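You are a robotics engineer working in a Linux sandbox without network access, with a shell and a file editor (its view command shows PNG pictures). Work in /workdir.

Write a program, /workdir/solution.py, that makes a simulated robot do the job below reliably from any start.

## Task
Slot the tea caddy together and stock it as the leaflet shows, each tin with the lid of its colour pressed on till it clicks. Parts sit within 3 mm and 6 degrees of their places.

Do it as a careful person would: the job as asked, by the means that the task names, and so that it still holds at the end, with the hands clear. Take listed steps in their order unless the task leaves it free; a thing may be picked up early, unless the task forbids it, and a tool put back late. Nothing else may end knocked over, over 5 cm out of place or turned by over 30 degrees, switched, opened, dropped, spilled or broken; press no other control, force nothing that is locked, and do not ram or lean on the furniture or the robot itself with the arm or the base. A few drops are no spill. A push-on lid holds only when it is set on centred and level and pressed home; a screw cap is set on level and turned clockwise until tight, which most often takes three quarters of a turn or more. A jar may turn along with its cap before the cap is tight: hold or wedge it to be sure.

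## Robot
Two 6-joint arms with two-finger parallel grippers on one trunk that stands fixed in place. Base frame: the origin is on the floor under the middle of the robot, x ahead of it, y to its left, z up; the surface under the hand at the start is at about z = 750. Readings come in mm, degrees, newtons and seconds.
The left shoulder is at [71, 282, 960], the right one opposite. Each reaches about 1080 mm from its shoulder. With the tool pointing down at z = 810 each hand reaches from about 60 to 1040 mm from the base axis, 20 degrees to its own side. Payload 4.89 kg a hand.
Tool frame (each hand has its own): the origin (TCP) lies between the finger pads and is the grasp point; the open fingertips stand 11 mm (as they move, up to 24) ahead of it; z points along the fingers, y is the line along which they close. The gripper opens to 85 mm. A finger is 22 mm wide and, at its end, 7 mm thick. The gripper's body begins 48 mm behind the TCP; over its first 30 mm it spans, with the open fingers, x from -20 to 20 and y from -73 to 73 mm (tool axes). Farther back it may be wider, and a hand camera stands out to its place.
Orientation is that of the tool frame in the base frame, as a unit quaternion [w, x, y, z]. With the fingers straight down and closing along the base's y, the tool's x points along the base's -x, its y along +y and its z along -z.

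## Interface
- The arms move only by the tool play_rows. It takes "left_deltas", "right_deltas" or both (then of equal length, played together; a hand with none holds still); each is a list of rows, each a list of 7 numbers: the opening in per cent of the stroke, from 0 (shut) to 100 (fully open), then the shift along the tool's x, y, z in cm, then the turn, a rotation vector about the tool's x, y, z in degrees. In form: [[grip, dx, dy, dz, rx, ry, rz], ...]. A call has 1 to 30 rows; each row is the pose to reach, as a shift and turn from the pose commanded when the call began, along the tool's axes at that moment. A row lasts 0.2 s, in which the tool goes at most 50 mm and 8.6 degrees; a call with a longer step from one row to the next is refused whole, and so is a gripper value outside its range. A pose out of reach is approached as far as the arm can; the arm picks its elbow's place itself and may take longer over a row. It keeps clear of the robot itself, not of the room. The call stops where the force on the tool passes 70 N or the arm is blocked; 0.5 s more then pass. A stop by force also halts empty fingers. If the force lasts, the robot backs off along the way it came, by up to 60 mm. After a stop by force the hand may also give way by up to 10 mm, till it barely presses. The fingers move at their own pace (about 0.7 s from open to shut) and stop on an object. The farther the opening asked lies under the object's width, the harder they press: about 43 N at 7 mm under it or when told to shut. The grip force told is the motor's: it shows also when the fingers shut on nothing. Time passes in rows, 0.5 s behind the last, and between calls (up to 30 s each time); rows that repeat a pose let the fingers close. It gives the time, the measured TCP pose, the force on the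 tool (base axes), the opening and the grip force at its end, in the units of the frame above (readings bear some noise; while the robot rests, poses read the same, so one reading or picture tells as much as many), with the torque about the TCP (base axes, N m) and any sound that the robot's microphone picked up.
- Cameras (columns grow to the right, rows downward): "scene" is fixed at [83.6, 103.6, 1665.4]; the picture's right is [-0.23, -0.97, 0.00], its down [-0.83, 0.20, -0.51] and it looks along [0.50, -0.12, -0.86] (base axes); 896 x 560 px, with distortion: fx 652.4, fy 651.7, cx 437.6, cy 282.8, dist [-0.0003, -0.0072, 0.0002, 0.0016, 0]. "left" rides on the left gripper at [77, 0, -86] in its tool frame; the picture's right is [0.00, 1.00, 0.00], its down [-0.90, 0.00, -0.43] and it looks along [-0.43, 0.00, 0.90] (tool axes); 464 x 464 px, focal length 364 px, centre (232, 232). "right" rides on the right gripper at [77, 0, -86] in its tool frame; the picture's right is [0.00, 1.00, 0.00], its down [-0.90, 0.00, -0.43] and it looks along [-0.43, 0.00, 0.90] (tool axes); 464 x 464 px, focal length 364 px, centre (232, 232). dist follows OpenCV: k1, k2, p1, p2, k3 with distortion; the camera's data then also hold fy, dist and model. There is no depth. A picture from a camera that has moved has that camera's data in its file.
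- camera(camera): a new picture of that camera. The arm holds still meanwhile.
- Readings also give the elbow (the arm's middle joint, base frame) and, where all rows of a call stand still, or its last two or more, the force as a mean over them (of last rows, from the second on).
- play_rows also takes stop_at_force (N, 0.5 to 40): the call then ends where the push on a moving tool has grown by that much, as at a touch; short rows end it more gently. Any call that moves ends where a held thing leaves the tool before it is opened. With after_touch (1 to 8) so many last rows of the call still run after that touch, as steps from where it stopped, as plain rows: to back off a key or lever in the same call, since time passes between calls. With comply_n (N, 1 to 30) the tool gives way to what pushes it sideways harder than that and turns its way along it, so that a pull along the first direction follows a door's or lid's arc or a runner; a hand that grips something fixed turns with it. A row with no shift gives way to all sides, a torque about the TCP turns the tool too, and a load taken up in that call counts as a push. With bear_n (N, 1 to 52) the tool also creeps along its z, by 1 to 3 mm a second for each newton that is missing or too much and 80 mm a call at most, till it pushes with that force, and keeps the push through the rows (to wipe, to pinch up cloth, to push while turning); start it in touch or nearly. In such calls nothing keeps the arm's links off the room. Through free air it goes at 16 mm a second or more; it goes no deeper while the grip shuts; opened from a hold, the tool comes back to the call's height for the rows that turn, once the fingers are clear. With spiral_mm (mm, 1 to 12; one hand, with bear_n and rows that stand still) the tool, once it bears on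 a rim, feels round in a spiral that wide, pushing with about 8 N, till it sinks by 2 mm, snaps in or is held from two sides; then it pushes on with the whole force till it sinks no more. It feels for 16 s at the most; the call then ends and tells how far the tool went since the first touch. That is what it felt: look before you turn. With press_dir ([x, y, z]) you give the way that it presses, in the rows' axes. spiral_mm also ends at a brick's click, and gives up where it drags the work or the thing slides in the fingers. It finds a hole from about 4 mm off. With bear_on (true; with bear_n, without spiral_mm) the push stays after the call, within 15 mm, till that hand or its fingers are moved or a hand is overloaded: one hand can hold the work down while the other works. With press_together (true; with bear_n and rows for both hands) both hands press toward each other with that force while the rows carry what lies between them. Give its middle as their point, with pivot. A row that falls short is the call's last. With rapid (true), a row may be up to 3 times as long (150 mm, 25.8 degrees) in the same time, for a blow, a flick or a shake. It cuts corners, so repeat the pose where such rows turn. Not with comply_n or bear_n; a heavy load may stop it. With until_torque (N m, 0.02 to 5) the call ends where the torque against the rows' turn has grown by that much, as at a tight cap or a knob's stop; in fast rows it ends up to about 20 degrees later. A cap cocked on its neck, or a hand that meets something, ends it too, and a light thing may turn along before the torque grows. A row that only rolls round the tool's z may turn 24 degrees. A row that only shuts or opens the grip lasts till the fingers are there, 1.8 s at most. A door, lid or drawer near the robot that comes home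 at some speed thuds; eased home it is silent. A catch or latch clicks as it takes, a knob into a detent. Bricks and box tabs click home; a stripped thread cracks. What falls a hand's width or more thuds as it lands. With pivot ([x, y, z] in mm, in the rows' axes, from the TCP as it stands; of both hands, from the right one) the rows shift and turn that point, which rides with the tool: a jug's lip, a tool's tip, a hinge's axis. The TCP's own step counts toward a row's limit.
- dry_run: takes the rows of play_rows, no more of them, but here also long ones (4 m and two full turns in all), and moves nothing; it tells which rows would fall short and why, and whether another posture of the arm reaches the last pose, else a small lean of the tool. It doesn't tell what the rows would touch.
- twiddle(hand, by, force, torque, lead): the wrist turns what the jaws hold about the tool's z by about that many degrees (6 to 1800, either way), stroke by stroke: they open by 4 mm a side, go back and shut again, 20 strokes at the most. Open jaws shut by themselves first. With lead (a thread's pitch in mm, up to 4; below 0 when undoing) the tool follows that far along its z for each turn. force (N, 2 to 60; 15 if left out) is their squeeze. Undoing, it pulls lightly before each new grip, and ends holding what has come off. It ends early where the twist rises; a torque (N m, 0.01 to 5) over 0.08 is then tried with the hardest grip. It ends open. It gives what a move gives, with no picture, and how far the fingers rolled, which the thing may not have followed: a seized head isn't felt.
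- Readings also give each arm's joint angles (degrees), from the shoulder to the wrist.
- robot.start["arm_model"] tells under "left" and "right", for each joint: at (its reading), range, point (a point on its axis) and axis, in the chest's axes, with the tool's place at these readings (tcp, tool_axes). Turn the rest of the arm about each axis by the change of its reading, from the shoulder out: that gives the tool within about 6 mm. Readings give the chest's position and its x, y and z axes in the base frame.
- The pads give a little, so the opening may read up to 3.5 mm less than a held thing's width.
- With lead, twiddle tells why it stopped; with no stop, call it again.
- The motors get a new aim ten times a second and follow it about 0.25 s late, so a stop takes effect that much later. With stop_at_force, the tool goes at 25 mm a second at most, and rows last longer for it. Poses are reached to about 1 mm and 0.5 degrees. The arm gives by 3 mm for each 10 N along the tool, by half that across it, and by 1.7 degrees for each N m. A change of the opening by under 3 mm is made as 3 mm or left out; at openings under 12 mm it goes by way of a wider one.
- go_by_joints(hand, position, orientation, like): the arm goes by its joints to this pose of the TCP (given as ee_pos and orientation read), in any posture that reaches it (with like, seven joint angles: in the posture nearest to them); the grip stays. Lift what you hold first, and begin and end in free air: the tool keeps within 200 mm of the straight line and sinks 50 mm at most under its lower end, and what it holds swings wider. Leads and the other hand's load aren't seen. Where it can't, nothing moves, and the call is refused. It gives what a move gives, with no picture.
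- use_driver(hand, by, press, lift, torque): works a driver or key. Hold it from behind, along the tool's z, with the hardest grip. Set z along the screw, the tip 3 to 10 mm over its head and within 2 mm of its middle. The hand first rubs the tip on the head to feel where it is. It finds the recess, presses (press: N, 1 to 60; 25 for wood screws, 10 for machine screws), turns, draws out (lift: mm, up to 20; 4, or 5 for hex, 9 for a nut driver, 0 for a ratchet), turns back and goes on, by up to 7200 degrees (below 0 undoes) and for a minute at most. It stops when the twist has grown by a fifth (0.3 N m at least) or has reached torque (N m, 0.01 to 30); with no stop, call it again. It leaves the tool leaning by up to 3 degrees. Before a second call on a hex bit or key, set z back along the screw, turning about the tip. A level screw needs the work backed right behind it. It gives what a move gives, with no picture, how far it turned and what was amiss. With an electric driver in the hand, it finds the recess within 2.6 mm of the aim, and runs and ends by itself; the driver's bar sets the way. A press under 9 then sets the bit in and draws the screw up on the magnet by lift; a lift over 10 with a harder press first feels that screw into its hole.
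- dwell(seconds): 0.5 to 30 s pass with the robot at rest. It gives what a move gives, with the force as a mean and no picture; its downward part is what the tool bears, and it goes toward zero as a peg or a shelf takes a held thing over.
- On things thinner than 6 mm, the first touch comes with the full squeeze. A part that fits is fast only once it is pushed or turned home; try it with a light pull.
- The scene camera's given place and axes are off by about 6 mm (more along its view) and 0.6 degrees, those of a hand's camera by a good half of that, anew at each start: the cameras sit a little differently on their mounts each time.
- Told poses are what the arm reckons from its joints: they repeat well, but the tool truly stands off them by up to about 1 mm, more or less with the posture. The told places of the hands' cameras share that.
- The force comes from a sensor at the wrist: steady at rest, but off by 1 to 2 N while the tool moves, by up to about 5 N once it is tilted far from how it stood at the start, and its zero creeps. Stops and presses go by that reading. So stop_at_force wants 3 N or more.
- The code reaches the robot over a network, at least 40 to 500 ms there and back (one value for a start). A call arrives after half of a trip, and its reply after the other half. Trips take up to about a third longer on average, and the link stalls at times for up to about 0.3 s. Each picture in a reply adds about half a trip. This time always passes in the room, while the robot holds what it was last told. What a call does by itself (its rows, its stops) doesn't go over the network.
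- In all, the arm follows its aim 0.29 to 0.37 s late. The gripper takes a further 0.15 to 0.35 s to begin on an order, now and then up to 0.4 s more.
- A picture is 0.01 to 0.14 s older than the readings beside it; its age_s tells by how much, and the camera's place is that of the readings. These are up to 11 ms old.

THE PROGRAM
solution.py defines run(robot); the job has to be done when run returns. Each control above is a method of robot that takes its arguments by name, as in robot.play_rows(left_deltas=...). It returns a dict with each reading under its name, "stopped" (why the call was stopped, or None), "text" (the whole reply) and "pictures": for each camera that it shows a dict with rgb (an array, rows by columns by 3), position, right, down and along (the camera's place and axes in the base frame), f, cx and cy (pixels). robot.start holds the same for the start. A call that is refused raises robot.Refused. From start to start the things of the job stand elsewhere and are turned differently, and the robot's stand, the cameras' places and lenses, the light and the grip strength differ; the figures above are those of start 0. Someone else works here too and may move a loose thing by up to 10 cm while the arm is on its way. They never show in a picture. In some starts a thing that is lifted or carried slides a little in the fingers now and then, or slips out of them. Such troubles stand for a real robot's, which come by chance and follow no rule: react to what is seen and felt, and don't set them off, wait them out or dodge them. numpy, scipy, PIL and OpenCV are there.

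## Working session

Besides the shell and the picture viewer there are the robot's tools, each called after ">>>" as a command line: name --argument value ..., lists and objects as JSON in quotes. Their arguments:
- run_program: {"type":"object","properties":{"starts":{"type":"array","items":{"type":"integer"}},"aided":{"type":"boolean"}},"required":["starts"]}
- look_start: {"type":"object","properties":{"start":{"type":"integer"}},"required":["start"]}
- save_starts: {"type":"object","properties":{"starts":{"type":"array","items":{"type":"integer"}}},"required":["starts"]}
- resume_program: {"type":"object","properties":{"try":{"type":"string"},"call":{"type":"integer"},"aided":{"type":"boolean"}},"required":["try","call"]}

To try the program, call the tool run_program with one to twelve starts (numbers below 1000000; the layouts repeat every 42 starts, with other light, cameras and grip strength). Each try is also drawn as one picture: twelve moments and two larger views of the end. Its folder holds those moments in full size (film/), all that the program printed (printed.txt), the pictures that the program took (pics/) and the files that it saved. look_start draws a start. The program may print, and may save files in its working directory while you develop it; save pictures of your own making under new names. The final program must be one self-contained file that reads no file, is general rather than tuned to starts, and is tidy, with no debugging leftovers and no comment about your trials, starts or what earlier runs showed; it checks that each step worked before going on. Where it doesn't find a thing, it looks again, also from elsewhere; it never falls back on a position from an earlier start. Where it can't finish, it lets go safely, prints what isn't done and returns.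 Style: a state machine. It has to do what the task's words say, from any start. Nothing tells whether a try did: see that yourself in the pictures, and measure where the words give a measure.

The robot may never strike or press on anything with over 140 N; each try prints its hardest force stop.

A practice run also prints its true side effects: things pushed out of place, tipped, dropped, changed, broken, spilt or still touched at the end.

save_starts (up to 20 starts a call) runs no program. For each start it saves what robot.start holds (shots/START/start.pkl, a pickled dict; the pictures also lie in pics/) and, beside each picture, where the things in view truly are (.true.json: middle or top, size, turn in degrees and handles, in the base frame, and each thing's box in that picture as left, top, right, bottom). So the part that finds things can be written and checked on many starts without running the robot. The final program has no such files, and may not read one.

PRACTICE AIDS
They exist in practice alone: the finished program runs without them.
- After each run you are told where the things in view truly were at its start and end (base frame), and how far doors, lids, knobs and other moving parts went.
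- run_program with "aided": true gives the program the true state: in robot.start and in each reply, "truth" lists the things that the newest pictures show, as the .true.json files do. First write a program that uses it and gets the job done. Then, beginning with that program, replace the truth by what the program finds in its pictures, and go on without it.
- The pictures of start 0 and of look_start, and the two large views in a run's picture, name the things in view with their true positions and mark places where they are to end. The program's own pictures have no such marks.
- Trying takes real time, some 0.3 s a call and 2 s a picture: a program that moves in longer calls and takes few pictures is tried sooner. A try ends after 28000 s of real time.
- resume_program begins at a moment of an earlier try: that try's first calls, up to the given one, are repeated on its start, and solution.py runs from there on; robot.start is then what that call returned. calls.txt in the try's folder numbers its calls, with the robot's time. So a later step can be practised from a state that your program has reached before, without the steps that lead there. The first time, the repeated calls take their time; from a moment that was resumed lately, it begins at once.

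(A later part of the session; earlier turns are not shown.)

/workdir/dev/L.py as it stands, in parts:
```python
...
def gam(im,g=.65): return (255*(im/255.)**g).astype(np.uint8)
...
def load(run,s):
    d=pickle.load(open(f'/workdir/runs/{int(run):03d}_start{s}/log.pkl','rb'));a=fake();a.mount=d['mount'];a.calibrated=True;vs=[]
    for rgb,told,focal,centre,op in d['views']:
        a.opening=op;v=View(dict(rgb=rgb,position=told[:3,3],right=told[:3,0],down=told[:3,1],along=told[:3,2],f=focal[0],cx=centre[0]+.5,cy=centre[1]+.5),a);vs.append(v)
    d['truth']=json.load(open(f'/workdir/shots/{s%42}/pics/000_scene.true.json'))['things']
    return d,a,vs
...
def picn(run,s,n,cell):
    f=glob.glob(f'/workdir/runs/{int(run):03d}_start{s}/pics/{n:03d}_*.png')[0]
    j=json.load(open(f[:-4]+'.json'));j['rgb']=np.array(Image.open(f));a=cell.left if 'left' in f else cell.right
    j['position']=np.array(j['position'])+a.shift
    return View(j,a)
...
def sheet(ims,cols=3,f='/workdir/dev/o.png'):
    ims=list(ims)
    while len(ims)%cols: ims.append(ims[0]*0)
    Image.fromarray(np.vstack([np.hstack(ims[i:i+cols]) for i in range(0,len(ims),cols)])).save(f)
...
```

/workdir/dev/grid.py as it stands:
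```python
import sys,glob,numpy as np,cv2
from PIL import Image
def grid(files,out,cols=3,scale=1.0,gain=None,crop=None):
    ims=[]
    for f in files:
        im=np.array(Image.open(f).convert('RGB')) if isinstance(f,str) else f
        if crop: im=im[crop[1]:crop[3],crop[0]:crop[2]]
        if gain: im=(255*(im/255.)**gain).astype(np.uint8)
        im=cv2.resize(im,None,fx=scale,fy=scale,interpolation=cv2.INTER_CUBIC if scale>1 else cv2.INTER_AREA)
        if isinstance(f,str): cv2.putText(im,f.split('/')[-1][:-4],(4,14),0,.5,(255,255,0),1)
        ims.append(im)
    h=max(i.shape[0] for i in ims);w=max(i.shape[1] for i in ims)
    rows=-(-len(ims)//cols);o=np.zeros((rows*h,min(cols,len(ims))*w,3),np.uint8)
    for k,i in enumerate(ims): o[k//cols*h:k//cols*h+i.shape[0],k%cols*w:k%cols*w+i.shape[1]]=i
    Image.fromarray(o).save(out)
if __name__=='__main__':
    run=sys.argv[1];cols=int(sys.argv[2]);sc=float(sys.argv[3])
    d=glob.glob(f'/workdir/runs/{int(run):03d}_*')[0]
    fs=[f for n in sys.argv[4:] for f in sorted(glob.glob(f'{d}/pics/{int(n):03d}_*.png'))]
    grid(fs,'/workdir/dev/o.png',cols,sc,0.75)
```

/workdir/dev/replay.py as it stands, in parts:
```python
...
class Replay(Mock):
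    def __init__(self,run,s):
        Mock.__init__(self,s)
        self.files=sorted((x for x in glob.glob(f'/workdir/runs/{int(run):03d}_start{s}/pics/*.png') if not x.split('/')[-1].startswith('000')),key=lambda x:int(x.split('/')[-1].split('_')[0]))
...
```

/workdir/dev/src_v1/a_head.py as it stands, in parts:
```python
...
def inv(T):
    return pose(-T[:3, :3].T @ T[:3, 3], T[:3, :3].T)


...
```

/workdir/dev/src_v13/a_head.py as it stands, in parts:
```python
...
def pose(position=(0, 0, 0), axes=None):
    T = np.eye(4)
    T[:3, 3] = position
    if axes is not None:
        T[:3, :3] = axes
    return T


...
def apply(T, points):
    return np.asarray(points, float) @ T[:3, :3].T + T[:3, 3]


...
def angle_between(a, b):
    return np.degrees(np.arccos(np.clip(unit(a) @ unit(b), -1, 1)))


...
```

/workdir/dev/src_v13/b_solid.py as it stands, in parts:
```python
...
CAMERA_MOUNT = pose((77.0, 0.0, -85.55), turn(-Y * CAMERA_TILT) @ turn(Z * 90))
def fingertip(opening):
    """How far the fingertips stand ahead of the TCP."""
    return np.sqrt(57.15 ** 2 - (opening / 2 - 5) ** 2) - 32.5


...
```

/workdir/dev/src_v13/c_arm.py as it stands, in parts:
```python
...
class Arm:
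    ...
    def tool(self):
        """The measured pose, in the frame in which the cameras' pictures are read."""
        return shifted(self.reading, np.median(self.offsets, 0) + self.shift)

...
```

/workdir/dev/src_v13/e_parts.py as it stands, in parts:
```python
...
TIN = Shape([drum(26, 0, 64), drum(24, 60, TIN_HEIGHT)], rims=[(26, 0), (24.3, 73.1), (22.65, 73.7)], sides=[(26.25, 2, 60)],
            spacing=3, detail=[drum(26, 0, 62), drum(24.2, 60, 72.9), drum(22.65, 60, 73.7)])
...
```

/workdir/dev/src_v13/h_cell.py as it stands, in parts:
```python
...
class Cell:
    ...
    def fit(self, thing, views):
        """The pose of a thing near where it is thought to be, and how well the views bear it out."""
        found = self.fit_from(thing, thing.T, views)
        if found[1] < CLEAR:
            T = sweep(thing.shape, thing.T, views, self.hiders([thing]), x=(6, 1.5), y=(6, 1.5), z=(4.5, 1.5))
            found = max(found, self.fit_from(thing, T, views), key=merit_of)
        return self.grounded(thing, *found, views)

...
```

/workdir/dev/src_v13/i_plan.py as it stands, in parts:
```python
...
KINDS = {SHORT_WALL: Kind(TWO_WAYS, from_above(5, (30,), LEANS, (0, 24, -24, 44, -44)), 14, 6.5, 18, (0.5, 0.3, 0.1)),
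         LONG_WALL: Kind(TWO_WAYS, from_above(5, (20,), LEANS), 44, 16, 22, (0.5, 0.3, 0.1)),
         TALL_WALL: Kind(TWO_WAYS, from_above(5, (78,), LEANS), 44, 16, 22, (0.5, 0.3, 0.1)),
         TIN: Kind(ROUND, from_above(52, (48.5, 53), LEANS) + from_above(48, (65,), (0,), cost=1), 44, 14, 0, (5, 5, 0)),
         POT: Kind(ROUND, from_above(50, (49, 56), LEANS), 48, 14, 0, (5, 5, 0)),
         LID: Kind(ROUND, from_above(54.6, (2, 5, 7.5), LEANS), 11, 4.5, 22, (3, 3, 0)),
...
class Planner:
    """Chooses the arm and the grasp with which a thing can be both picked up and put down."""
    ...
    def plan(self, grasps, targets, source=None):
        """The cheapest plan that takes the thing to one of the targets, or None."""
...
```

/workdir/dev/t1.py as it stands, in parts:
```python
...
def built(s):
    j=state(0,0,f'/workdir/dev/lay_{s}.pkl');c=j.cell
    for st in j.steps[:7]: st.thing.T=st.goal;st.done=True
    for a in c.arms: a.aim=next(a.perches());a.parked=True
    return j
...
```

>>> run_program --starts '[80,82,122,124,294,295,296,297,298,299,300,301]'

```text
start 80: the program ran to its end; ended at 1275 s after 526 calls; force stops 0; side effects: none; picture: runs/051_start80/film.png
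truly, at the start (base frame, mm): caddy base middle [579.0, 132.0, 760.0], turned -41.0 degrees; short wall middle [745.0, 292.0, 785.0], turned 46.0 degrees; short wall middle [769.0, 268.0, 785.0], turned 46.0 degrees; short wall middle [794.0, 245.0, 785.0], turned 46.0 degrees; short wall middle [818.0, 221.0, 785.0], turned 46.0 degrees; long wall middle [721.0, 316.0, 780.0], turned 46.0 degrees; long wall middle [697.0, 340.0, 780.0], turned 46.0 degrees; tall wall middle [672.0, 363.0, 810.0], turned 46.0 degrees; green tea tin middle [831.0, -32.0, 793.0], turned -45.0 degrees; red tea tin middle [942.0, -25.0, 793.0], turned 61.0 degrees; yellow tea tin middle [938.0, 190.0, 787.0], turned -166.0 degrees; white pot middle [1058.0, 99.0, 794.0], turned 155.0 degrees; white name clip middle [637.0, -112.0, 760.0], turned 65.0 degrees; brown pot middle [807.0, -131.0, 800.0], turned 127.0 degrees; brown name clip middle [691.0, 27.0, 755.0], turned -135.0 degrees; blue pot middle [769.0, 65.0, 800.0], turned 149.0 degrees
truly, at the end (base frame, mm): caddy base middle [579.0, 131.0, 760.0], turned -41.0 degrees; short wall middle [655.0, 64.0, 787.0], turned 49.0 degrees; short wall middle [604.0, 109.0, 787.0], turned 49.0 degrees; short wall middle [553.0, 154.0, 787.0], turned 49.0 degrees; short wall middle [502.0, 198.0, 787.0], turned 49.0 degrees; long wall middle [534.0, 79.0, 792.0], turned -41.0 degrees; long wall middle [578.0, 132.0, 792.0], turned -41.0 degrees; tall wall middle [624.0, 183.0, 822.0], turned -41.0 degrees; green tea tin middle [550.0, 202.0, 807.0], turned -41.0 degrees; red tea tin middle [602.0, 158.0, 807.0], turned 176.0 degrees; yellow tea tin middle [652.0, 112.0, 807.0], turned -132.0 degrees; white pot middle [503.0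, 150.0, 814.0], turned -171.0 degrees; white name clip middle [483.0, 124.0, 807.0], turned 139.0 degrees; brown pot middle [556.0, 106.0, 814.0], turned 116.0 degrees; brown name clip middle [534.0, 80.0, 807.0], turned 139.0 degrees; blue pot middle [608.0, 61.0, 814.0], turned 153.0 degrees
The caddy is put together and stocked.

start 82: the program ran to its end; ended at 1390 s after 573 calls; force stops 0; side effects: none; picture: runs/051_start82/film.png
truly, at the start (base frame, mm): caddy base middle [509.0, 57.0, 760.0], turned -45.0 degrees; short wall middle [679.0, 226.0, 785.0], turned 45.0 degrees; short wall middle [703.0, 202.0, 785.0], turned 45.0 degrees; short wall middle [727.0, 178.0, 785.0], turned 45.0 degrees; short wall middle [751.0, 154.0, 785.0], turned 45.0 degrees; long wall middle [655.0, 250.0, 780.0], turned 45.0 degrees; long wall middle [631.0, 274.0, 780.0], turned 45.0 degrees; tall wall middle [607.0, 298.0, 810.0], turned 45.0 degrees; green tea tin middle [760.0, -103.0, 793.0], turned -45.0 degrees; red tea tin middle [698.0, -158.0, 793.0], turned 122.0 degrees; yellow tea tin middle [965.0, 72.0, 787.0], turned 6.0 degrees; white pot middle [610.0, -229.0, 797.0], turned -145.0 degrees; white name clip middle [580.0, -84.0, 755.0], turned -135.0 degrees; brown pot middle [995.0, -70.0, 794.0], turned 27.0 degrees; brown name clip middle [693.0, -61.0, 766.0], turned -9.0 degrees; blue pot middle [760.0, 18.0, 800.0], turned -45.0 degrees
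truly, at the end (base frame, mm): caddy base middle [510.0, 57.0, 760.0], turned -45.0 degrees; short wall middle [582.0, -15.0, 787.0], turned 45.0 degrees; short wall middle [534.0, 33.0, 787.0], turned 45.0 degrees; short wall middle [486.0, 81.0, 787.0], turned 45.0 degrees; short wall middle [437.0, 129.0, 787.0], turned 45.0 degrees; long wall middle [462.0, 9.0, 792.0], turned -45.0 degrees; long wall middle [509.0, 57.0, 792.0], turned -45.0 degrees; tall wall middle [558.0, 106.0, 822.0], turned -45.0 degrees; green tea tin middle [486.0, 129.0, 807.0], turned -45.0 degrees; red tea tin middle [535.0, 81.0, 807.0], turned -101.0 degrees; yellow tea tin middle [582.0, 33.0, 807.0], turned 83.0 degrees; white pot middle [438.0, 81.0, 814.0], turned -147.0 degrees; white name clip middle [413.0, 57.0, 807.0], turned 135.0 degrees; brown pot middle [487.0, 33.0, 814.0], turned 102.0 degrees; brown name clip middle [462.0, 9.0, 807.0], turned -45.0 degrees; blue pot middle [533.0, -15.0, 814.0], turned -90.0 degrees
The caddy is put together and stocked.

start 122: the program ran to its end; ended at 1251 s after 528 calls; force stops 0; side effects: none; picture: runs/051_start122/film.png
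truly, at the start (base frame, mm): caddy base middle [579.0, 132.0, 760.0], turned -41.0 degrees; short wall middle [745.0, 292.0, 785.0], turned 46.0 degrees; short wall middle [769.0, 268.0, 785.0], turned 46.0 degrees; short wall middle [794.0, 245.0, 785.0], turned 46.0 degrees; short wall middle [818.0, 221.0, 785.0], turned 46.0 degrees; long wall middle [721.0, 316.0, 780.0], turned 46.0 degrees; long wall middle [697.0, 340.0, 780.0], turned 46.0 degrees; tall wall middle [672.0, 363.0, 810.0], turned 46.0 degrees; green tea tin middle [831.0, -32.0, 793.0], turned -45.0 degrees; red tea tin middle [942.0, -25.0, 793.0], turned 61.0 degrees; yellow tea tin middle [938.0, 190.0, 787.0], turned -166.0 degrees; white pot middle [1058.0, 99.0, 794.0], turned 155.0 degrees; white name clip middle [637.0, -112.0, 760.0], turned 65.0 degrees; brown pot middle [807.0, -131.0, 800.0], turned 127.0 degrees; brown name clip middle [691.0, 27.0, 755.0], turned -135.0 degrees; blue pot middle [769.0, 65.0, 800.0], turned 149.0 degrees
truly, at the end (base frame, mm): caddy base middle [579.0, 132.0, 760.0], turned -41.0 degrees; short wall middle [656.0, 64.0, 787.0], turned 49.0 degrees; short wall middle [605.0, 109.0, 787.0], turned 49.0 degrees; short wall middle [554.0, 154.0, 787.0], turned 49.0 degrees; short wall middle [502.0, 199.0, 787.0], turned 49.0 degrees; long wall middle [535.0, 80.0, 792.0], turned -41.0 degrees; long wall middle [579.0, 132.0, 792.0], turned -41.0 degrees; tall wall middle [624.0, 183.0, 822.0], turned -41.0 degrees; green tea tin middle [551.0, 202.0, 807.0], turned -41.0 degrees; red tea tin middle [602.0, 157.0, 807.0], turned 170.0 degrees; yellow tea tin middle [653.0, 112.0, 807.0], turned -134.0 degrees; white pot middle [505.0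, 152.0, 814.0], turned -171.0 degrees; white name clip middle [483.0, 126.0, 807.0], turned 138.0 degrees; brown pot middle [557.0, 106.0, 814.0], turned 119.0 degrees; brown name clip middle [534.0, 81.0, 807.0], turned 139.0 degrees; blue pot middle [608.0, 61.0, 814.0], turned 153.0 degrees
The caddy is put together and stocked.

start 124: the program ran to its end; ended at 1305 s after 588 calls; force stops 0; side effects: none; picture: runs/051_start124/film.png
truly, at the start (base frame, mm): caddy base middle [509.0, 57.0, 760.0], turned -45.0 degrees; short wall middle [679.0, 226.0, 785.0], turned 45.0 degrees; short wall middle [703.0, 202.0, 785.0], turned 45.0 degrees; short wall middle [727.0, 178.0, 785.0], turned 45.0 degrees; short wall middle [751.0, 154.0, 785.0], turned 45.0 degrees; long wall middle [655.0, 250.0, 780.0], turned 45.0 degrees; long wall middle [631.0, 274.0, 780.0], turned 45.0 degrees; tall wall middle [607.0, 298.0, 810.0], turned 45.0 degrees; green tea tin middle [760.0, -103.0, 793.0], turned -45.0 degrees; red tea tin middle [698.0, -158.0, 793.0], turned 122.0 degrees; yellow tea tin middle [965.0, 72.0, 787.0], turned 6.0 degrees; white pot middle [610.0, -229.0, 797.0], turned -145.0 degrees; white name clip middle [580.0, -84.0, 755.0], turned -135.0 degrees; brown pot middle [995.0, -70.0, 794.0], turned 27.0 degrees; brown name clip middle [693.0, -61.0, 766.0], turned -9.0 degrees; blue pot middle [760.0, 18.0, 800.0], turned -45.0 degrees
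truly, at the end (base frame, mm): caddy base middle [509.0, 56.0, 760.0], turned -45.0 degrees; short wall middle [581.0, -16.0, 787.0], turned 45.0 degrees; short wall middle [533.0, 32.0, 787.0], turned 45.0 degrees; short wall middle [484.0, 80.0, 787.0], turned 45.0 degrees; short wall middle [436.0, 128.0, 787.0], turned 45.0 degrees; long wall middle [461.0, 8.0, 792.0], turned -45.0 degrees; long wall middle [509.0, 56.0, 792.0], turned -45.0 degrees; tall wall middle [556.0, 104.0, 822.0], turned -45.0 degrees; red tea tin middle [534.0, 79.0, 807.0], turned 123.0 degrees; yellow tea tin middle [582.0, 32.0, 807.0], turned 82.0 degrees; white pot middle [437.0, 79.0, 814.0], turned -145.0 degrees; white name clip middle [413.0, 56.0, 807.0], turned 135.0 degrees; brown pot middle [485.0, 32.0, 814.0], turned 102.0 degrees; brown name clip middle [461.0, 8.0, 807.0], turned -45.0 degrees; blue pot middle [534.0, -16.0, 814.0], turned -45.0 degrees; blue name clip middle [510.0, -41.0, 807.0], turned -45.0 degrees
The caddy is put together and stocked.

start 294: the program ran to its end; ended at 1028 s after 449 calls; force stops 0; side effects: none; picture: runs/051_start294/film.png
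truly, at the start (base frame, mm): caddy base middle [447.0, 103.0, 760.0], turned -50.0 degrees; short wall middle [643.0, 262.0, 785.0], turned 45.0 degrees; short wall middle [668.0, 238.0, 785.0], turned 45.0 degrees; short wall middle [692.0, 214.0, 785.0], turned 45.0 degrees; short wall middle [716.0, 190.0, 785.0], turned 45.0 degrees; long wall middle [619.0, 286.0, 780.0], turned 45.0 degrees; long wall middle [595.0, 310.0, 780.0], turned 45.0 degrees; tall wall middle [571.0, 334.0, 810.0], turned 45.0 degrees; green tea tin middle [714.0, -70.0, 793.0], turned -44.0 degrees; red tea tin middle [828.0, -173.0, 790.0], turned -58.0 degrees; yellow tea tin middle [653.0, -11.0, 793.0], turned -44.0 degrees; white pot middle [901.0, 123.0, 794.0], turned 40.0 degrees; white name clip middle [572.0, -199.0, 755.0], turned -84.0 degrees; brown pot middle [725.0, -303.0, 794.0], turned -48.0 degrees; brown name clip middle [870.0, -27.0, 764.0], turned 27.0 degrees; blue pot middle [649.0, -141.0, 800.0], turned 117.0 degrees
truly, at the end (base frame, mm): caddy base middle [446.0, 102.0, 760.0], turned -50.0 degrees; short wall middle [511.0, 24.0, 787.0], turned 40.0 degrees; short wall middle [467.0, 76.0, 787.0], turned 40.0 degrees; short wall middle [424.0, 129.0, 787.0], turned 40.0 degrees; short wall middle [381.0, 181.0, 787.0], turned 40.0 degrees; long wall middle [393.0, 59.0, 792.0], turned 130.0 degrees; long wall middle [445.0, 102.0, 792.0], turned 130.0 degrees; tall wall middle [498.0, 145.0, 822.0], turned 130.0 degrees; green tea tin middle [430.0, 177.0, 807.0], turned -48.0 degrees; red tea tin middle [472.0, 123.0, 807.0], turned 73.0 degrees; yellow tea tin middle [516.0, 72.0, 807.0], turned -79.0 degrees; white pot middle [376.0,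 134.0, 814.0], turned 34.0 degrees; white name clip middle [349.0, 112.0, 807.0], turned -50.0 degrees; brown pot middle [420.0, 80.0, 814.0], turned 52.0 degrees; brown name clip middle [393.0, 59.0, 807.0], turned -51.0 degrees; blue pot middle [463.0, 28.0, 814.0], turned 127.0 degrees
The caddy is put together and stocked.

start 295: the program ran to its end; ended at 1053 s after 478 calls; force stops 0; side effects: none; picture: runs/051_start295/film.png
truly, at the start (base frame, mm): caddy base middle [518.0, 65.0, 760.0], turned -44.0 degrees; short wall middle [677.0, 228.0, 785.0], turned 48.0 degrees; short wall middle [702.0, 205.0, 785.0], turned 48.0 degrees; short wall middle [728.0, 183.0, 785.0], turned 48.0 degrees; short wall middle [753.0, 160.0, 785.0], turned 48.0 degrees; long wall middle [652.0, 251.0, 780.0], turned 48.0 degrees; long wall middle [627.0, 274.0, 780.0], turned 48.0 degrees; tall wall middle [601.0, 296.0, 810.0], turned 48.0 degrees; green tea tin middle [760.0, -103.0, 793.0], turned -45.0 degrees; red tea tin middle [678.0, -25.0, 793.0], turned 115.0 degrees; yellow tea tin middle [843.0, -38.0, 793.0], turned -132.0 degrees; white pot middle [869.0, 69.0, 794.0], turned -163.0 degrees; white name clip middle [796.0, 3.0, 766.0], turned 22.0 degrees; brown pot middle [983.0, 18.0, 794.0], turned 120.0 degrees; brown name clip middle [771.0, -270.0, 766.0], turned 114.0 degrees; blue pot middle [915.0, -197.0, 794.0], turned 19.0 degrees
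truly, at the end (base frame, mm): caddy base middle [518.0, 64.0, 760.0], turned -44.0 degrees; short wall middle [591.0, -7.0, 787.0], turned 46.0 degrees; short wall middle [542.0, 40.0, 787.0], turned 46.0 degrees; short wall middle [493.0, 87.0, 787.0], turned 46.0 degrees; short wall middle [444.0, 135.0, 787.0], turned 46.0 degrees; long wall middle [471.0, 14.0, 792.0], turned 136.0 degrees; long wall middle [518.0, 64.0, 792.0], turned 136.0 degrees; tall wall middle [565.0, 113.0, 822.0], turned 136.0 degrees; green tea tin middle [492.0, 134.0, 807.0], turned -58.0 degrees; red tea tin middle [541.0, 88.0, 807.0], turned 101.0 degrees; yellow tea tin middle [592.0, 41.0, 807.0], turned -85.0 degrees; white pot middle [445.0, 86.0, 814.0], turned -162.0 degrees; white name clip middle [422.0, 61.0, 807.0], turned -44.0 degrees; brown pot middle [494.0, 38.0, 814.0], turned -165.0 degrees; brown name clip middle [470.0, 15.0, 807.0], turned 136.0 degrees; blue pot middle [543.0, -9.0, 814.0], turned 140.0 degrees
The caddy is put together and stocked.

start 296: the program ran to its end; ended at 1180 s after 469 calls; force stops 0; side effects: none; picture: runs/051_start296/film.png
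truly, at the start (base frame, mm): caddy base middle [448.0, 216.0, 760.0], turned -45.0 degrees; short wall middle [608.0, 368.0, 785.0], turned 45.0 degrees; short wall middle [632.0, 344.0, 785.0], turned 45.0 degrees; short wall middle [656.0, 320.0, 785.0], turned 45.0 degrees; short wall middle [680.0, 296.0, 785.0], turned 45.0 degrees; long wall middle [584.0, 392.0, 780.0], turned 45.0 degrees; long wall middle [560.0, 416.0, 780.0], turned 45.0 degrees; tall wall middle [536.0, 440.0, 810.0], turned 45.0 degrees; green tea tin middle [689.0, 39.0, 793.0], turned -45.0 degrees; red tea tin middle [797.0, 25.0, 793.0], turned 161.0 degrees; yellow tea tin middle [900.0, 226.0, 787.0], turned 110.0 degrees; white pot middle [707.0, -191.0, 794.0], turned 109.0 degrees; white name clip middle [556.0, -35.0, 766.0], turned 158.0 degrees; brown pot middle [721.0, 128.0, 800.0], turned 120.0 degrees; brown name clip middle [572.0, -116.0, 760.0], turned 140.0 degrees; blue pot middle [694.0, -64.0, 800.0], turned 48.0 degrees
truly, at the end (base frame, mm): caddy base middle [448.0, 215.0, 760.0], turned -45.0 degrees; short wall middle [520.0, 143.0, 787.0], turned 45.0 degrees; short wall middle [472.0, 191.0, 787.0], turned 45.0 degrees; short wall middle [424.0, 240.0, 787.0], turned 45.0 degrees; short wall middle [377.0, 288.0, 787.0], turned 45.0 degrees; long wall middle [400.0, 167.0, 792.0], turned 135.0 degrees; long wall middle [448.0, 215.0, 792.0], turned 135.0 degrees; tall wall middle [496.0, 263.0, 822.0], turned 135.0 degrees; green tea tin middle [425.0, 289.0, 807.0], turned -45.0 degrees; red tea tin middle [474.0, 240.0, 807.0], turned 161.0 degrees; yellow tea tin middle [521.0, 191.0, 807.0], turned 95.0 degrees; white pot middle [377.0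, 240.0, 814.0], turned 169.0 degrees; white name clip middle [353.0, 216.0, 807.0], turned 135.0 degrees; brown pot middle [424.0, 191.0, 814.0], turned 90.0 degrees; brown name clip middle [400.0, 168.0, 807.0], turned 134.0 degrees; blue pot middle [472.0, 142.0, 814.0], turned 47.0 degrees
The caddy is put together and stocked.

start 297: the program ran to its end; ended at 1209 s after 530 calls; force stops 0; side effects: none; picture: runs/051_start297/film.png
truly, at the start (base frame, mm): caddy base middle [480.0, 70.0, 760.0], turned -37.0 degrees; short wall middle [679.0, 226.0, 785.0], turned 45.0 degrees; short wall middle [703.0, 202.0, 785.0], turned 45.0 degrees; short wall middle [727.0, 178.0, 785.0], turned 45.0 degrees; short wall middle [751.0, 154.0, 785.0], turned 45.0 degrees; long wall middle [655.0, 250.0, 780.0], turned 45.0 degrees; long wall middle [631.0, 274.0, 780.0], turned 45.0 degrees; tall wall middle [607.0, 298.0, 810.0], turned 45.0 degrees; green tea tin middle [752.0, -93.0, 793.0], turned -47.0 degrees; red tea tin middle [803.0, -292.0, 787.0], turned 27.0 degrees; yellow tea tin middle [912.0, -192.0, 787.0], turned -140.0 degrees; white pot middle [617.0, -72.0, 800.0], turned -133.0 degrees; white name clip middle [638.0, -250.0, 758.0], turned -10.0 degrees; brown pot middle [816.0, 92.0, 794.0], turned -70.0 degrees; brown name clip middle [715.0, -26.0, 766.0], turned -33.0 degrees; blue pot middle [776.0, -17.0, 800.0], turned 44.0 degrees
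truly, at the end (base frame, mm): caddy base middle [472.0, 71.0, 760.0], turned -38.0 degrees; short wall middle [553.0, 8.0, 787.0], turned 52.0 degrees; short wall middle [500.0, 50.0, 787.0], turned 52.0 degrees; short wall middle [446.0, 92.0, 787.0], turned 52.0 degrees; short wall middle [392.0, 134.0, 787.0], turned 52.0 degrees; long wall middle [431.0, 17.0, 792.0], turned 142.0 degrees; long wall middle [473.0, 71.0, 792.0], turned -38.0 degrees; tall wall middle [515.0, 124.0, 822.0], turned -38.0 degrees; green tea tin middle [441.0, 139.0, 807.0], turned -54.0 degrees; red tea tin middle [494.0, 98.0, 807.0], turned 154.0 degrees; yellow tea tin middle [547.0, 55.0, 807.0], turned -163.0 degrees; white pot middle [398.0, 86.0, 814.0], turned -140.0 degrees; white name clip middle [378.0, 58.0, 807.0], turned 142.0 degrees; brown pot middle [452.0, 44.0, 814.0], turned -33.0 degrees; brown name clip middle [431.0, 17.0, 807.0], turned -38.0 degrees; blue pot middle [506.0, 2.0, 814.0], turned 51.0 degrees
The caddy is put together and stocked.

start 298: the program ran to its end; ended at 1001 s after 485 calls; force stops 0; side effects: none; picture: runs/051_start298/film.png
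truly, at the start (base frame, mm): caddy base middle [474.0, 92.0, 760.0], turned -45.0 degrees; short wall middle [643.0, 262.0, 785.0], turned 45.0 degrees; short wall middle [668.0, 238.0, 785.0], turned 45.0 degrees; short wall middle [692.0, 214.0, 785.0], turned 45.0 degrees; short wall middle [716.0, 189.0, 785.0], turned 45.0 degrees; long wall middle [619.0, 286.0, 780.0], turned 45.0 degrees; long wall middle [595.0, 310.0, 780.0], turned 45.0 degrees; tall wall middle [571.0, 334.0, 810.0], turned 45.0 degrees; green tea tin middle [725.0, -67.0, 793.0], turned -45.0 degrees; red tea tin middle [817.0, -9.0, 793.0], turned -33.0 degrees; yellow tea tin middle [660.0, 4.0, 793.0], turned 84.0 degrees; white pot middle [983.0, 40.0, 794.0], turned -34.0 degrees; white name clip middle [623.0, -238.0, 755.0], turned -169.0 degrees; brown pot middle [850.0, 147.0, 794.0], turned 139.0 degrees; brown name clip middle [590.0, 153.0, 760.0], turned -169.0 degrees; blue pot middle [725.0, 53.0, 800.0], turned -45.0 degrees
truly, at the end (base frame, mm): caddy base middle [474.0, 92.0, 760.0], turned -45.0 degrees; short wall middle [546.0, 20.0, 787.0], turned 45.0 degrees; short wall middle [498.0, 68.0, 787.0], turned 45.0 degrees; short wall middle [450.0, 116.0, 787.0], turned 45.0 degrees; short wall middle [402.0, 164.0, 787.0], turned 45.0 degrees; long wall middle [426.0, 44.0, 792.0], turned 135.0 degrees; long wall middle [474.0, 92.0, 792.0], turned 135.0 degrees; tall wall middle [522.0, 141.0, 822.0], turned 135.0 degrees; green tea tin middle [451.0, 165.0, 807.0], turned -46.0 degrees; red tea tin middle [499.0, 116.0, 807.0], turned 56.0 degrees; yellow tea tin middle [546.0, 68.0, 807.0], turned 84.0 degrees; white pot middle [401.0, 116.0, 814.0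], turned -14.0 degrees; white name clip middle [378.0, 92.0, 807.0], turned 135.0 degrees; brown pot middle [450.0, 68.0, 814.0], turned 132.0 degrees; brown name clip middle [426.0, 44.0, 807.0], turned -45.0 degrees; blue pot middle [498.0, 20.0, 814.0], turned -60.0 degrees
The caddy is put together and stocked.

start 299: the program ran to its end; ended at 959 s after 466 calls; force stops 0; side effects: none; picture: runs/051_start299/film.png
truly, at the start (base frame, mm): caddy base middle [500.0, 87.0, 760.0], turned -42.0 degrees; short wall middle [688.0, 233.0, 785.0], turned 46.0 degrees; short wall middle [712.0, 209.0, 785.0], turned 46.0 degrees; short wall middle [737.0, 185.0, 785.0], turned 46.0 degrees; short wall middle [761.0, 162.0, 785.0], turned 46.0 degrees; long wall middle [664.0, 257.0, 780.0], turned 46.0 degrees; long wall middle [640.0, 280.0, 780.0], turned 46.0 degrees; tall wall middle [615.0, 304.0, 810.0], turned 46.0 degrees; green tea tin middle [760.0, -103.0, 793.0], turned -45.0 degrees; red tea tin middle [873.0, -212.0, 787.0], turned 158.0 degrees; yellow tea tin middle [549.0, -161.0, 790.0], turned 36.0 degrees; white pot middle [774.0, -233.0, 800.0], turned 105.0 degrees; white name clip middle [869.0, 49.0, 760.0], turned -125.0 degrees; brown pot middle [967.0, 24.0, 794.0], turned 61.0 degrees; brown name clip middle [628.0, -230.0, 755.0], turned 143.0 degrees; blue pot middle [871.0, 165.0, 794.0], turned -13.0 degrees
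truly, at the end (base frame, mm): caddy base middle [500.0, 87.0, 760.0], turned -41.0 degrees; short wall middle [577.0, 20.0, 787.0], turned 49.0 degrees; short wall middle [525.0, 65.0, 787.0], turned 49.0 degrees; short wall middle [474.0, 110.0, 787.0], turned 49.0 degrees; short wall middle [423.0, 154.0, 787.0], turned 49.0 degrees; long wall middle [455.0, 36.0, 792.0], turned 139.0 degrees; long wall middle [500.0, 87.0, 792.0], turned -41.0 degrees; tall wall middle [545.0, 138.0, 822.0], turned -41.0 degrees; green tea tin middle [472.0, 158.0, 807.0], turned -40.0 degrees; red tea tin middle [523.0, 112.0, 807.0], turned -64.0 degrees; yellow tea tin middle [574.0, 68.0, 807.0], turned 26.0 degrees; white pot middle [426.0, 106.0, 814.0], turned 49.0 degrees; white name clip middle [405.0, 80.0, 807.0], turned -41.0 degrees; brown pot middle [478.0, 61.0, 814.0], turned 170.0 degrees; brown name clip middle [455.0, 36.0, 807.0], turned -41.0 degrees; blue pot middle [528.0, 16.0, 814.0], turned -8.0 degrees
The caddy is put together and stocked.

start 300: the program ran to its end; ended at 1070 s after 434 calls; force stops 0; side effects: none; picture: runs/051_start300/film.png
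truly, at the start (base frame, mm): caddy base middle [562.0, 71.0, 760.0], turned -47.0 degrees; short wall middle [748.0, 226.0, 785.0], turned 47.0 degrees; short wall middle [773.0, 203.0, 785.0], turned 47.0 degrees; short wall middle [798.0, 180.0, 785.0], turned 47.0 degrees; short wall middle [823.0, 157.0, 785.0], turned 47.0 degrees; long wall middle [723.0, 250.0, 780.0], turned 47.0 degrees; long wall middle [698.0, 273.0, 780.0], turned 47.0 degrees; tall wall middle [674.0, 296.0, 810.0], turned 47.0 degrees; green tea tin middle [816.0, -105.0, 793.0], turned -44.0 degrees; red tea tin middle [916.0, 107.0, 787.0], turned -175.0 degrees; yellow tea tin middle [706.0, -107.0, 793.0], turned 171.0 degrees; white pot middle [1028.0, -125.0, 794.0], turned 158.0 degrees; white name clip middle [666.0, -189.0, 766.0], turned 10.0 degrees; brown pot middle [739.0, -32.0, 800.0], turned 46.0 degrees; brown name clip middle [898.0, 33.0, 760.0], turned 110.0 degrees; blue pot middle [1019.0, -19.0, 794.0], turned -113.0 degrees
truly, at the end (base frame, mm): caddy base middle [561.0, 70.0, 760.0], turned -47.0 degrees; short wall middle [632.0, -4.0, 787.0], turned 43.0 degrees; short wall middle [585.0, 45.0, 787.0], turned 43.0 degrees; short wall middle [539.0, 95.0, 787.0], turned 43.0 degrees; short wall middle [492.0, 144.0, 787.0], turned 43.0 degrees; long wall middle [513.0, 23.0, 792.0], turned 133.0 degrees; long wall middle [562.0, 69.0, 792.0], turned 133.0 degrees; tall wall middle [612.0, 116.0, 822.0], turned 133.0 degrees; green tea tin middle [541.0, 143.0, 807.0], turned -16.0 degrees; red tea tin middle [588.0, 93.0, 807.0], turned -133.0 degrees; yellow tea tin middle [633.0, 43.0, 807.0], turned 138.0 degrees; white pot middle [490.0,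 97.0, 814.0], turned 171.0 degrees; white name clip middle [467.0, 72.0, 807.0], turned -47.0 degrees; brown pot middle [537.0, 47.0, 814.0], turned 90.0 degrees; brown name clip middle [512.0, 23.0, 807.0], turned 134.0 degrees; blue pot middle [584.0, -4.0, 814.0], turned -24.0 degrees
The caddy is put together and stocked.

start 301: the program ran to its end; ended at 1090 s after 505 calls; force stops 0; side effects: none; picture: runs/051_start301/film.png
truly, at the start (base frame, mm): caddy base middle [494.0, -71.0, 760.0], turned -41.0 degrees; short wall middle [679.0, 85.0, 785.0], turned 45.0 degrees; short wall middle [703.0, 61.0, 785.0], turned 45.0 degrees; short wall middle [727.0, 37.0, 785.0], turned 45.0 degrees; short wall middle [751.0, 13.0, 785.0], turned 45.0 degrees; long wall middle [655.0, 109.0, 780.0], turned 45.0 degrees; long wall middle [631.0, 133.0, 780.0], turned 45.0 degrees; tall wall middle [607.0, 157.0, 810.0], turned 45.0 degrees; green tea tin middle [760.0, -244.0, 793.0], turned -45.0 degrees; red tea tin middle [968.0, -73.0, 787.0], turned 22.0 degrees; yellow tea tin middle [711.0, -98.0, 792.0], turned -140.0 degrees; white pot middle [960.0, -233.0, 794.0], turned 140.0 degrees; white name clip middle [607.0, -353.0, 755.0], turned 121.0 degrees; brown pot middle [845.0, -228.0, 800.0], turned -44.0 degrees; brown name clip middle [774.0, -384.0, 766.0], turned 148.0 degrees; blue pot middle [864.0, -142.0, 794.0], turned 58.0 degrees
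truly, at the end (base frame, mm): caddy base middle [494.0, -71.0, 760.0], turned -41.0 degrees; short wall middle [571.0, -138.0, 787.0], turned -131.0 degrees; short wall middle [520.0, -93.0, 787.0], turned 49.0 degrees; short wall middle [468.0, -49.0, 787.0], turned 49.0 degrees; short wall middle [417.0, -5.0, 787.0], turned 49.0 degrees; long wall middle [449.0, -123.0, 792.0], turned 139.0 degrees; long wall middle [494.0, -72.0, 792.0], turned 139.0 degrees; tall wall middle [539.0, -20.0, 822.0], turned 139.0 degrees; green tea tin middle [464.0, -1.0, 807.0], turned -130.0 degrees; red tea tin middle [517.0, -47.0, 807.0], turned 116.0 degrees; yellow tea tin middle [712.0, -94.0, 792.0], turned -142.0 degrees; white pot middle [960.0, -233.0, 794.0], turned 140.0 degrees; white name clip middle [398.0, -79.0, 807.0], turned -40.0 degrees; brown pot middle [845.0, -228.0, 800.0], turned -44.0 degrees; brown name clip middle [449.0, -123.0, 807.0], turned 139.0 degrees; blue pot middle [864.0, -142.0, 794.0], turned 58.0 degrees
Not done: yellow tin, green lid, red lid, yellow lid, white pot, brown pot, blue pot (the fingers missed the yellow tin).
```

```bash
cd /workdir/dev; ls ../runs/051_start301; tail -150 ../runs/051_start301/calls.txt | awk '{printf "%s:%s%s ", $1,$2,substr($4,1,1)}'; cat > t4.py <<'E'
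from L import *
f=sorted((x for x in glob.glob('/workdir/runs/051_start301/pics/*.png') if not x.split('/')[-1].startswith('000')),key=lambda x:int(x.split('/')[-1].split('_')[0]))
ims=[]
for x in f[-30:-18]:
    im=cv2.resize(gam(np.array(Image.open(x).convert('RGB')),.7),(380,380));cv2.putText(im,x.split('/')[-1],(3,14),0,.5,(255,255,0));ims.append(im)
sheet(ims,4)
E
python t4.py
```

```text
calls.txt
film
film.png
pics
printed.txt
solution.py
356:811.5p 357:812.6p 358:817.0p 359:817.0c 360:821.6p 361:823.6p 362:825.6p 363:832.2p 364:832.3c 365:834.0p 366:837.6p 367:839.7p 368:841.5p 369:843.5p 370:845.2p 371:845.2c 372:850.0p 373:856.1p 374:857.3p 375:858.4p 376:858.5c 377:861.1p 378:861.2c 379:865.6p 380:867.9p 381:870.0p 382:874.5p 383:874.6c 384:876.4p 385:880.0p 386:882.2p 387:884.1p 388:886.0p 389:888.5p 390:888.6c 391:891.0p 392:891.0c 393:893.9p 394:894.0c 395:897.1p 396:897.2c 397:901.7p 398:903.9p 399:905.7p 400:907.0p 401:910.2p 402:911.7p 403:911.7c 404:913.3p 405:913.4c 406:917.8p 407:919.8p 408:921.2p 409:922.5p 410:925.7p 411:927.1p 412:927.2c 413:928.7p 414:928.8c 415:933.2p 416:935.2p 417:936.6p 418:937.9p 419:941.1p 420:942.5p 421:942.6c 422:944.1p 423:944.2c 424:948.6p 425:950.9p 426:952.2p 427:953.5p 428:956.7p 429:958.1p 430:958.2c 431:959.7p 432:959.8c 433:964.2p 434:966.2p 435:967.6p 436:969.0p 437:972.1p 438:973.5p 439:973.6c 440:975.1p 441:975.2c 442:979.6p 443:981.8p 444:983.1p 445:984.5p 446:987.6p 447:989.1p 448:989.2c 449:990.7p 450:990.8c 451:995.2p 452:997.3p 453:998.6p 454:1000.0p 455:1003.1p 456:1004.6p 457:1004.7c 458:1006.2p 459:1006.3c 460:1010.8p 461:1012.8p 462:1014.1p 463:1015.5p 464:1018.6p 465:1020.1p 466:1020.1c 467:1021.7p 468:1021.7c 469:1026.2p 470:1028.2p 471:1029.5p 472:1030.9p 473:1034.0p 474:1035.4p 475:1035.5c 476:1037.0p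 477:1037.1c 478:1041.5p 479:1043.6p 480:1044.9p 481:1046.2p 482:1049.4p 483:1050.8p 484:1050.9c 485:1052.5p 486:1052.6c 487:1057.0p 488:1059.2p 489:1060.6p 490:1062.0p 491:1065.1p 492:1066.7p 493:1066.8c 494:1068.3p 495:1068.4c 496:1072.9p 497:1074.9p 498:1076.2p 499:1077.6p 500:1080.7p 501:1082.2p 502:1082.2c 503:1087.7p 504:1088.9p 505:1090.0p 
```

View /workdir/dev/o.png

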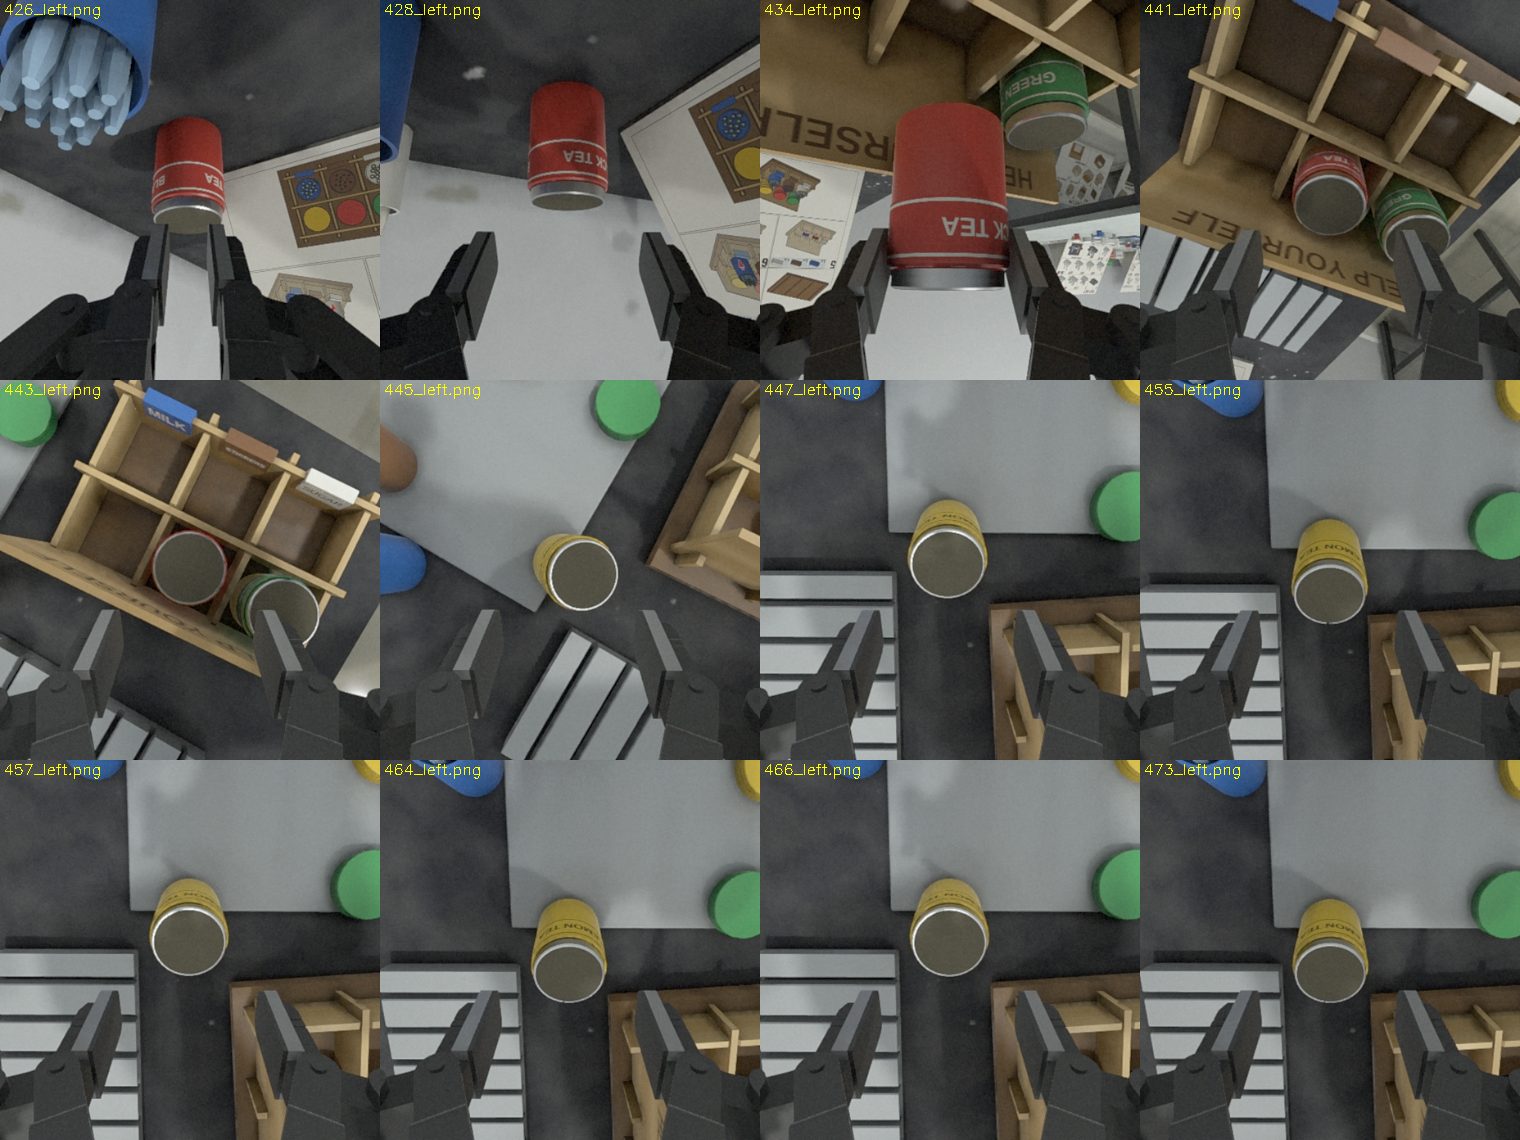

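```bash
cd /workdir/dev; cp -r ../shots/7 ../shots/301 2>/dev/null; ls ../shots | tr '\n' ' '; sed -i 's/Mock.__init__(self,s)/Mock.__init__(self,s if glob.glob(f"\/workdir\/shots\/{s}") else s%42)/' replay.py; rm -rf ../shots/301
```

```text
0 1 10 11 12 13 14 15 16 17 18 19 2 20 21 22 23 24 25 26 27 28 29 3 30 301 31 32 33 34 35 36 37 38 39 4 40 41 5 6 7 8 9 
```

>>> save_starts --starts '[301]'

```text
shots/301: start.pkl, pics/000_scene.true.json, pics/000_right.true.json, pics/000_left.true.json
```

```bash
cd /workdir/dev; time python replay.py 51 301; cat > t4.py <<'E'
from t1 import *
j=built(301);c=j.cell
for st in j.steps[:12]: st.thing.T=st.goal;st.done=True
st=j.steps[12];t=st.thing;print(t.name,t.T,angle_between(t.T[:3,2],Z))
def view(n):
    v=picn(51,301,n,c);v.held=[];v.tool=v.told@inv(CAMERA_MOUNT);return v
c.left.readings['left_opening']=63
for a,b in ((445,447),(455,457),(464,466)):
    va,vb=view(a),view(b)
    t.T,m=c.fit(t,[va]);c.left.aim=va.tool
    p=Planner(c,t).plan(KINDS[TIN].grasps,[st.aim])
    print('fit',t.middle,m,angle_between(t.T[:3,2],Z),'plan width',p.grasp.width,p.opening,p.grasp.tool[:3,3],p.grasp.tool[:3,2])
    T2,m=c.fit(t,[va,vb]);print('  two views',apply(T2,(0,0,37)),m,angle_between(T2[:3,2],Z),'tool in tin',(inv(T2)@vb.tool@pose(75*Z))[:3,3],(inv(T2)@vb.tool)[:3,2], 'tip',fingertip(48),fingertip(52),fingertip(59))
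E
python t4.py; grep -n "def fingertip" -A6 ../src/b_solid.py; grep -h -A3 "yellow" ../shots/301/pics/000_scene.true.json | head -5; python - <<'E'
import json
for t in json.load(open('/workdir/shots/301/pics/000_scene.true.json'))['things']:
    if 'yellow tea' in str(t): print(t)
E
```

```text
calibrate survey map_fixtures list_steps find_stock calibrate_right next_step yellow tin [[   0.98    0.02   -0.19  720.74]
 [   0.02    0.98    0.19 -103.31]
 [   0.19   -0.19    0.96  756.58]
 [   0.      0.      0.      1.  ]] 15.306607026965297
fit [714.85 -98.07 782.73] 0.9935897435897436 15.786829330164771 plan width 48 59.0 [-0.   0.  86.4] [ 0.  0. -1.]
  two views [713.93 -96.85 788.42] 0.8544303797468354 15.724073680856408 tool in tin [-0.52 -0.83 85.4 ] [ 0.  0. -1.] tip 21.39918830557655 20.651881434244636 19.132087891155436
fit [714.73 -97.16 784.27] 0.93125 15.573249671117233 plan width 48 59.0 [-0.   0.  86.4] [ 0.  0. -1.]
  two views [713.99 -96.26 789.18] 0.9216300940438872 15.703304324409213 tool in tin [-0.38  0.14 86.81] [ 0.  0. -1.] tip 21.39918830557655 20.651881434244636 19.132087891155436
fit [715.1  -96.4  784.42] 0.937888198757764 15.43750997488653 plan width 48 59.0 [-0.   0.  86.4] [ 0.  0. -1.]
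  two views [714.36 -95.68 789.38] 0.909375 15.60910379622284 tool in tin [-0.12  0.39 85.68] [-0.  0. -1.] tip 21.39918830557655 20.651881434244636 19.132087891155436
79:def fingertip(opening):
80-    """How far the fingertips stand ahead of the TCP."""
81-    return np.sqrt(57.15 ** 2 - (opening / 2 - 5) ** 2) - 32.5
82-
83-
84-def finger_solids(opening):
85-    """Pads, pad carriers and links of both fingers, in the tool frame."""
{"time_s": 0.0, "things": [{"name": "caddy base", "centre": [494.0, -71.0, 760.0], "size": [246.0, 180.0, 20.0], "yaw": -41.0, "tilt": 0, "foot_top_z": [750.0, 770.0], "box": [268, 264, 410, 368]}, {"name": "short wall", "centre": [679.0, 85.0, 785.0], "size": [160.0, 5.0, 54.0], "yaw": 45.0, "tilt": 0, "foot_top_z": [758.0, 812.0], "box": [353, 134, 368, 228]}, {"name": "short wall", "centre": [703.0, 61.0, 785.0], "size": [160.0, 5.0, 54.0], "yaw": 45.0, "tilt": 0, "foot_top_z": [758.0, 812.0], "box": [373, 134, 386, 230]}, {"name": "short wall", "centre": [727.0, 37.0, 785.0], "size": [160.0, 5.0, 54.0], "yaw": 45.0, "tilt": 0, "foot_top_z": [758.0, 812.0], "box": [393, 135, 404, 231]}, {"name": "short wall", "centre": [751.0, 13.0, 785.0], "size": [160.0, 5.0, 54.0], "yaw": 45.0, "tilt": 0, "foot_top_z": [758.0, 812.0], "box": [412, 137, 422, 232]}, {"name": "long wall", "centre": [655.0, 109.0, 780.0], "size": [228.0, 5.0, 44.0], "yaw": 45.0, "tilt": 0, "foot_top_z": [758.0, 802.0], "box": [334, 116, 350, 246]}, {"name": "long wall", "centre": [631.0, 133.0, 780.0], "size": [228.0, 5.0, 44.0], "yaw": 45.0, "tilt": 0, "foot_top_z": [758.0, 802.0], "box": [314, 116, 332, 245]}, {"name": "tall wall", "centre": [607.0, 157.0, 810.0], "size": [228.0, 5.0, 105.0], "yaw": 45.0, "tilt": 0, "foot_top_z": [758.0, 863.0], "box": [286, 99, 314, 243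]}, {"name": "green tea tin", "centre": [760.0, -244.0, 793.0], "size": [52.0, 52.0, 74.0], "yaw": -45.0, "tilt": 0, "foot_top_z": [756.0, 830.0], "box": [502, 269, 537, 304]}, {"name": "red tea tin", "centre": [968.0, -73.0, 787.0], "size": [52.0, 52.0, 74.0], "yaw": 22.0, "tilt": 0, "foot_top_z": [750.0, 824.0], "box": [522, 121, 557, 162]}, {"name": "yellow tea tin", "centre": [711.0, -98.0, 792.0], "size": [52.0, 52.0, 74.0], "yaw": -140.0, "tilt": 15, "foot_top_z": [749.0, 835.0], "box": [423, 225, 461, 262]}, {"name": "white pot", "centre": [960.0, -233.0, 794.0], "size": [50.0, 50.0, 88.0], "yaw": 140.0, "tilt": 0, "foot_top_z": [750.0, 838.0], "box": [578, 190, 617, 228]}, {"name": "white name clip", "centre": [607.0, -353.0, 755.0], "size": [40.0, 11.0, 21.0], "yaw": 121.0, "tilt": 90, "foot_top_z": [750.0, 761.0], "box": [481, 384, 507, 402]}, {"name": "brown pot", "centre": [845.0, -228.0, 800.0], "size": [50.0, 50.0, 88.0], "yaw": -44.0, "tilt": 0, "foot_top_z": [756.0, 844.0], "box": [531, 230, 567, 266]}, {"name": "brown name clip", "centre": [774.0, -384.0, 766.0], "size": [40.0, 11.0, 21.0], "yaw": 148.0, "tilt": 0, "foot_top_z": [756.0, 777.0], "box": [564, 338, 591, 348]}, {"name": "blue pot", "centre": [864.0, -142.0, 794.0], "size": [50.0, 50.0, 88.0], "yaw": 58.0, "tilt": 0, "foot_top_z": [750.0, 838.0], "box": [506, 187, 539, 225]}]}
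{'name': 'yellow tea tin', 'centre': [711.0, -98.0, 792.0], 'size': [52.0, 52.0, 74.0], 'yaw': -140.0, 'tilt': 15, 'foot_top_z': [749.0, 835.0], 'box': [423, 225, 461, 262]}
real	0m13.812s
user	0m13.790s
sys	0m0.288s
```

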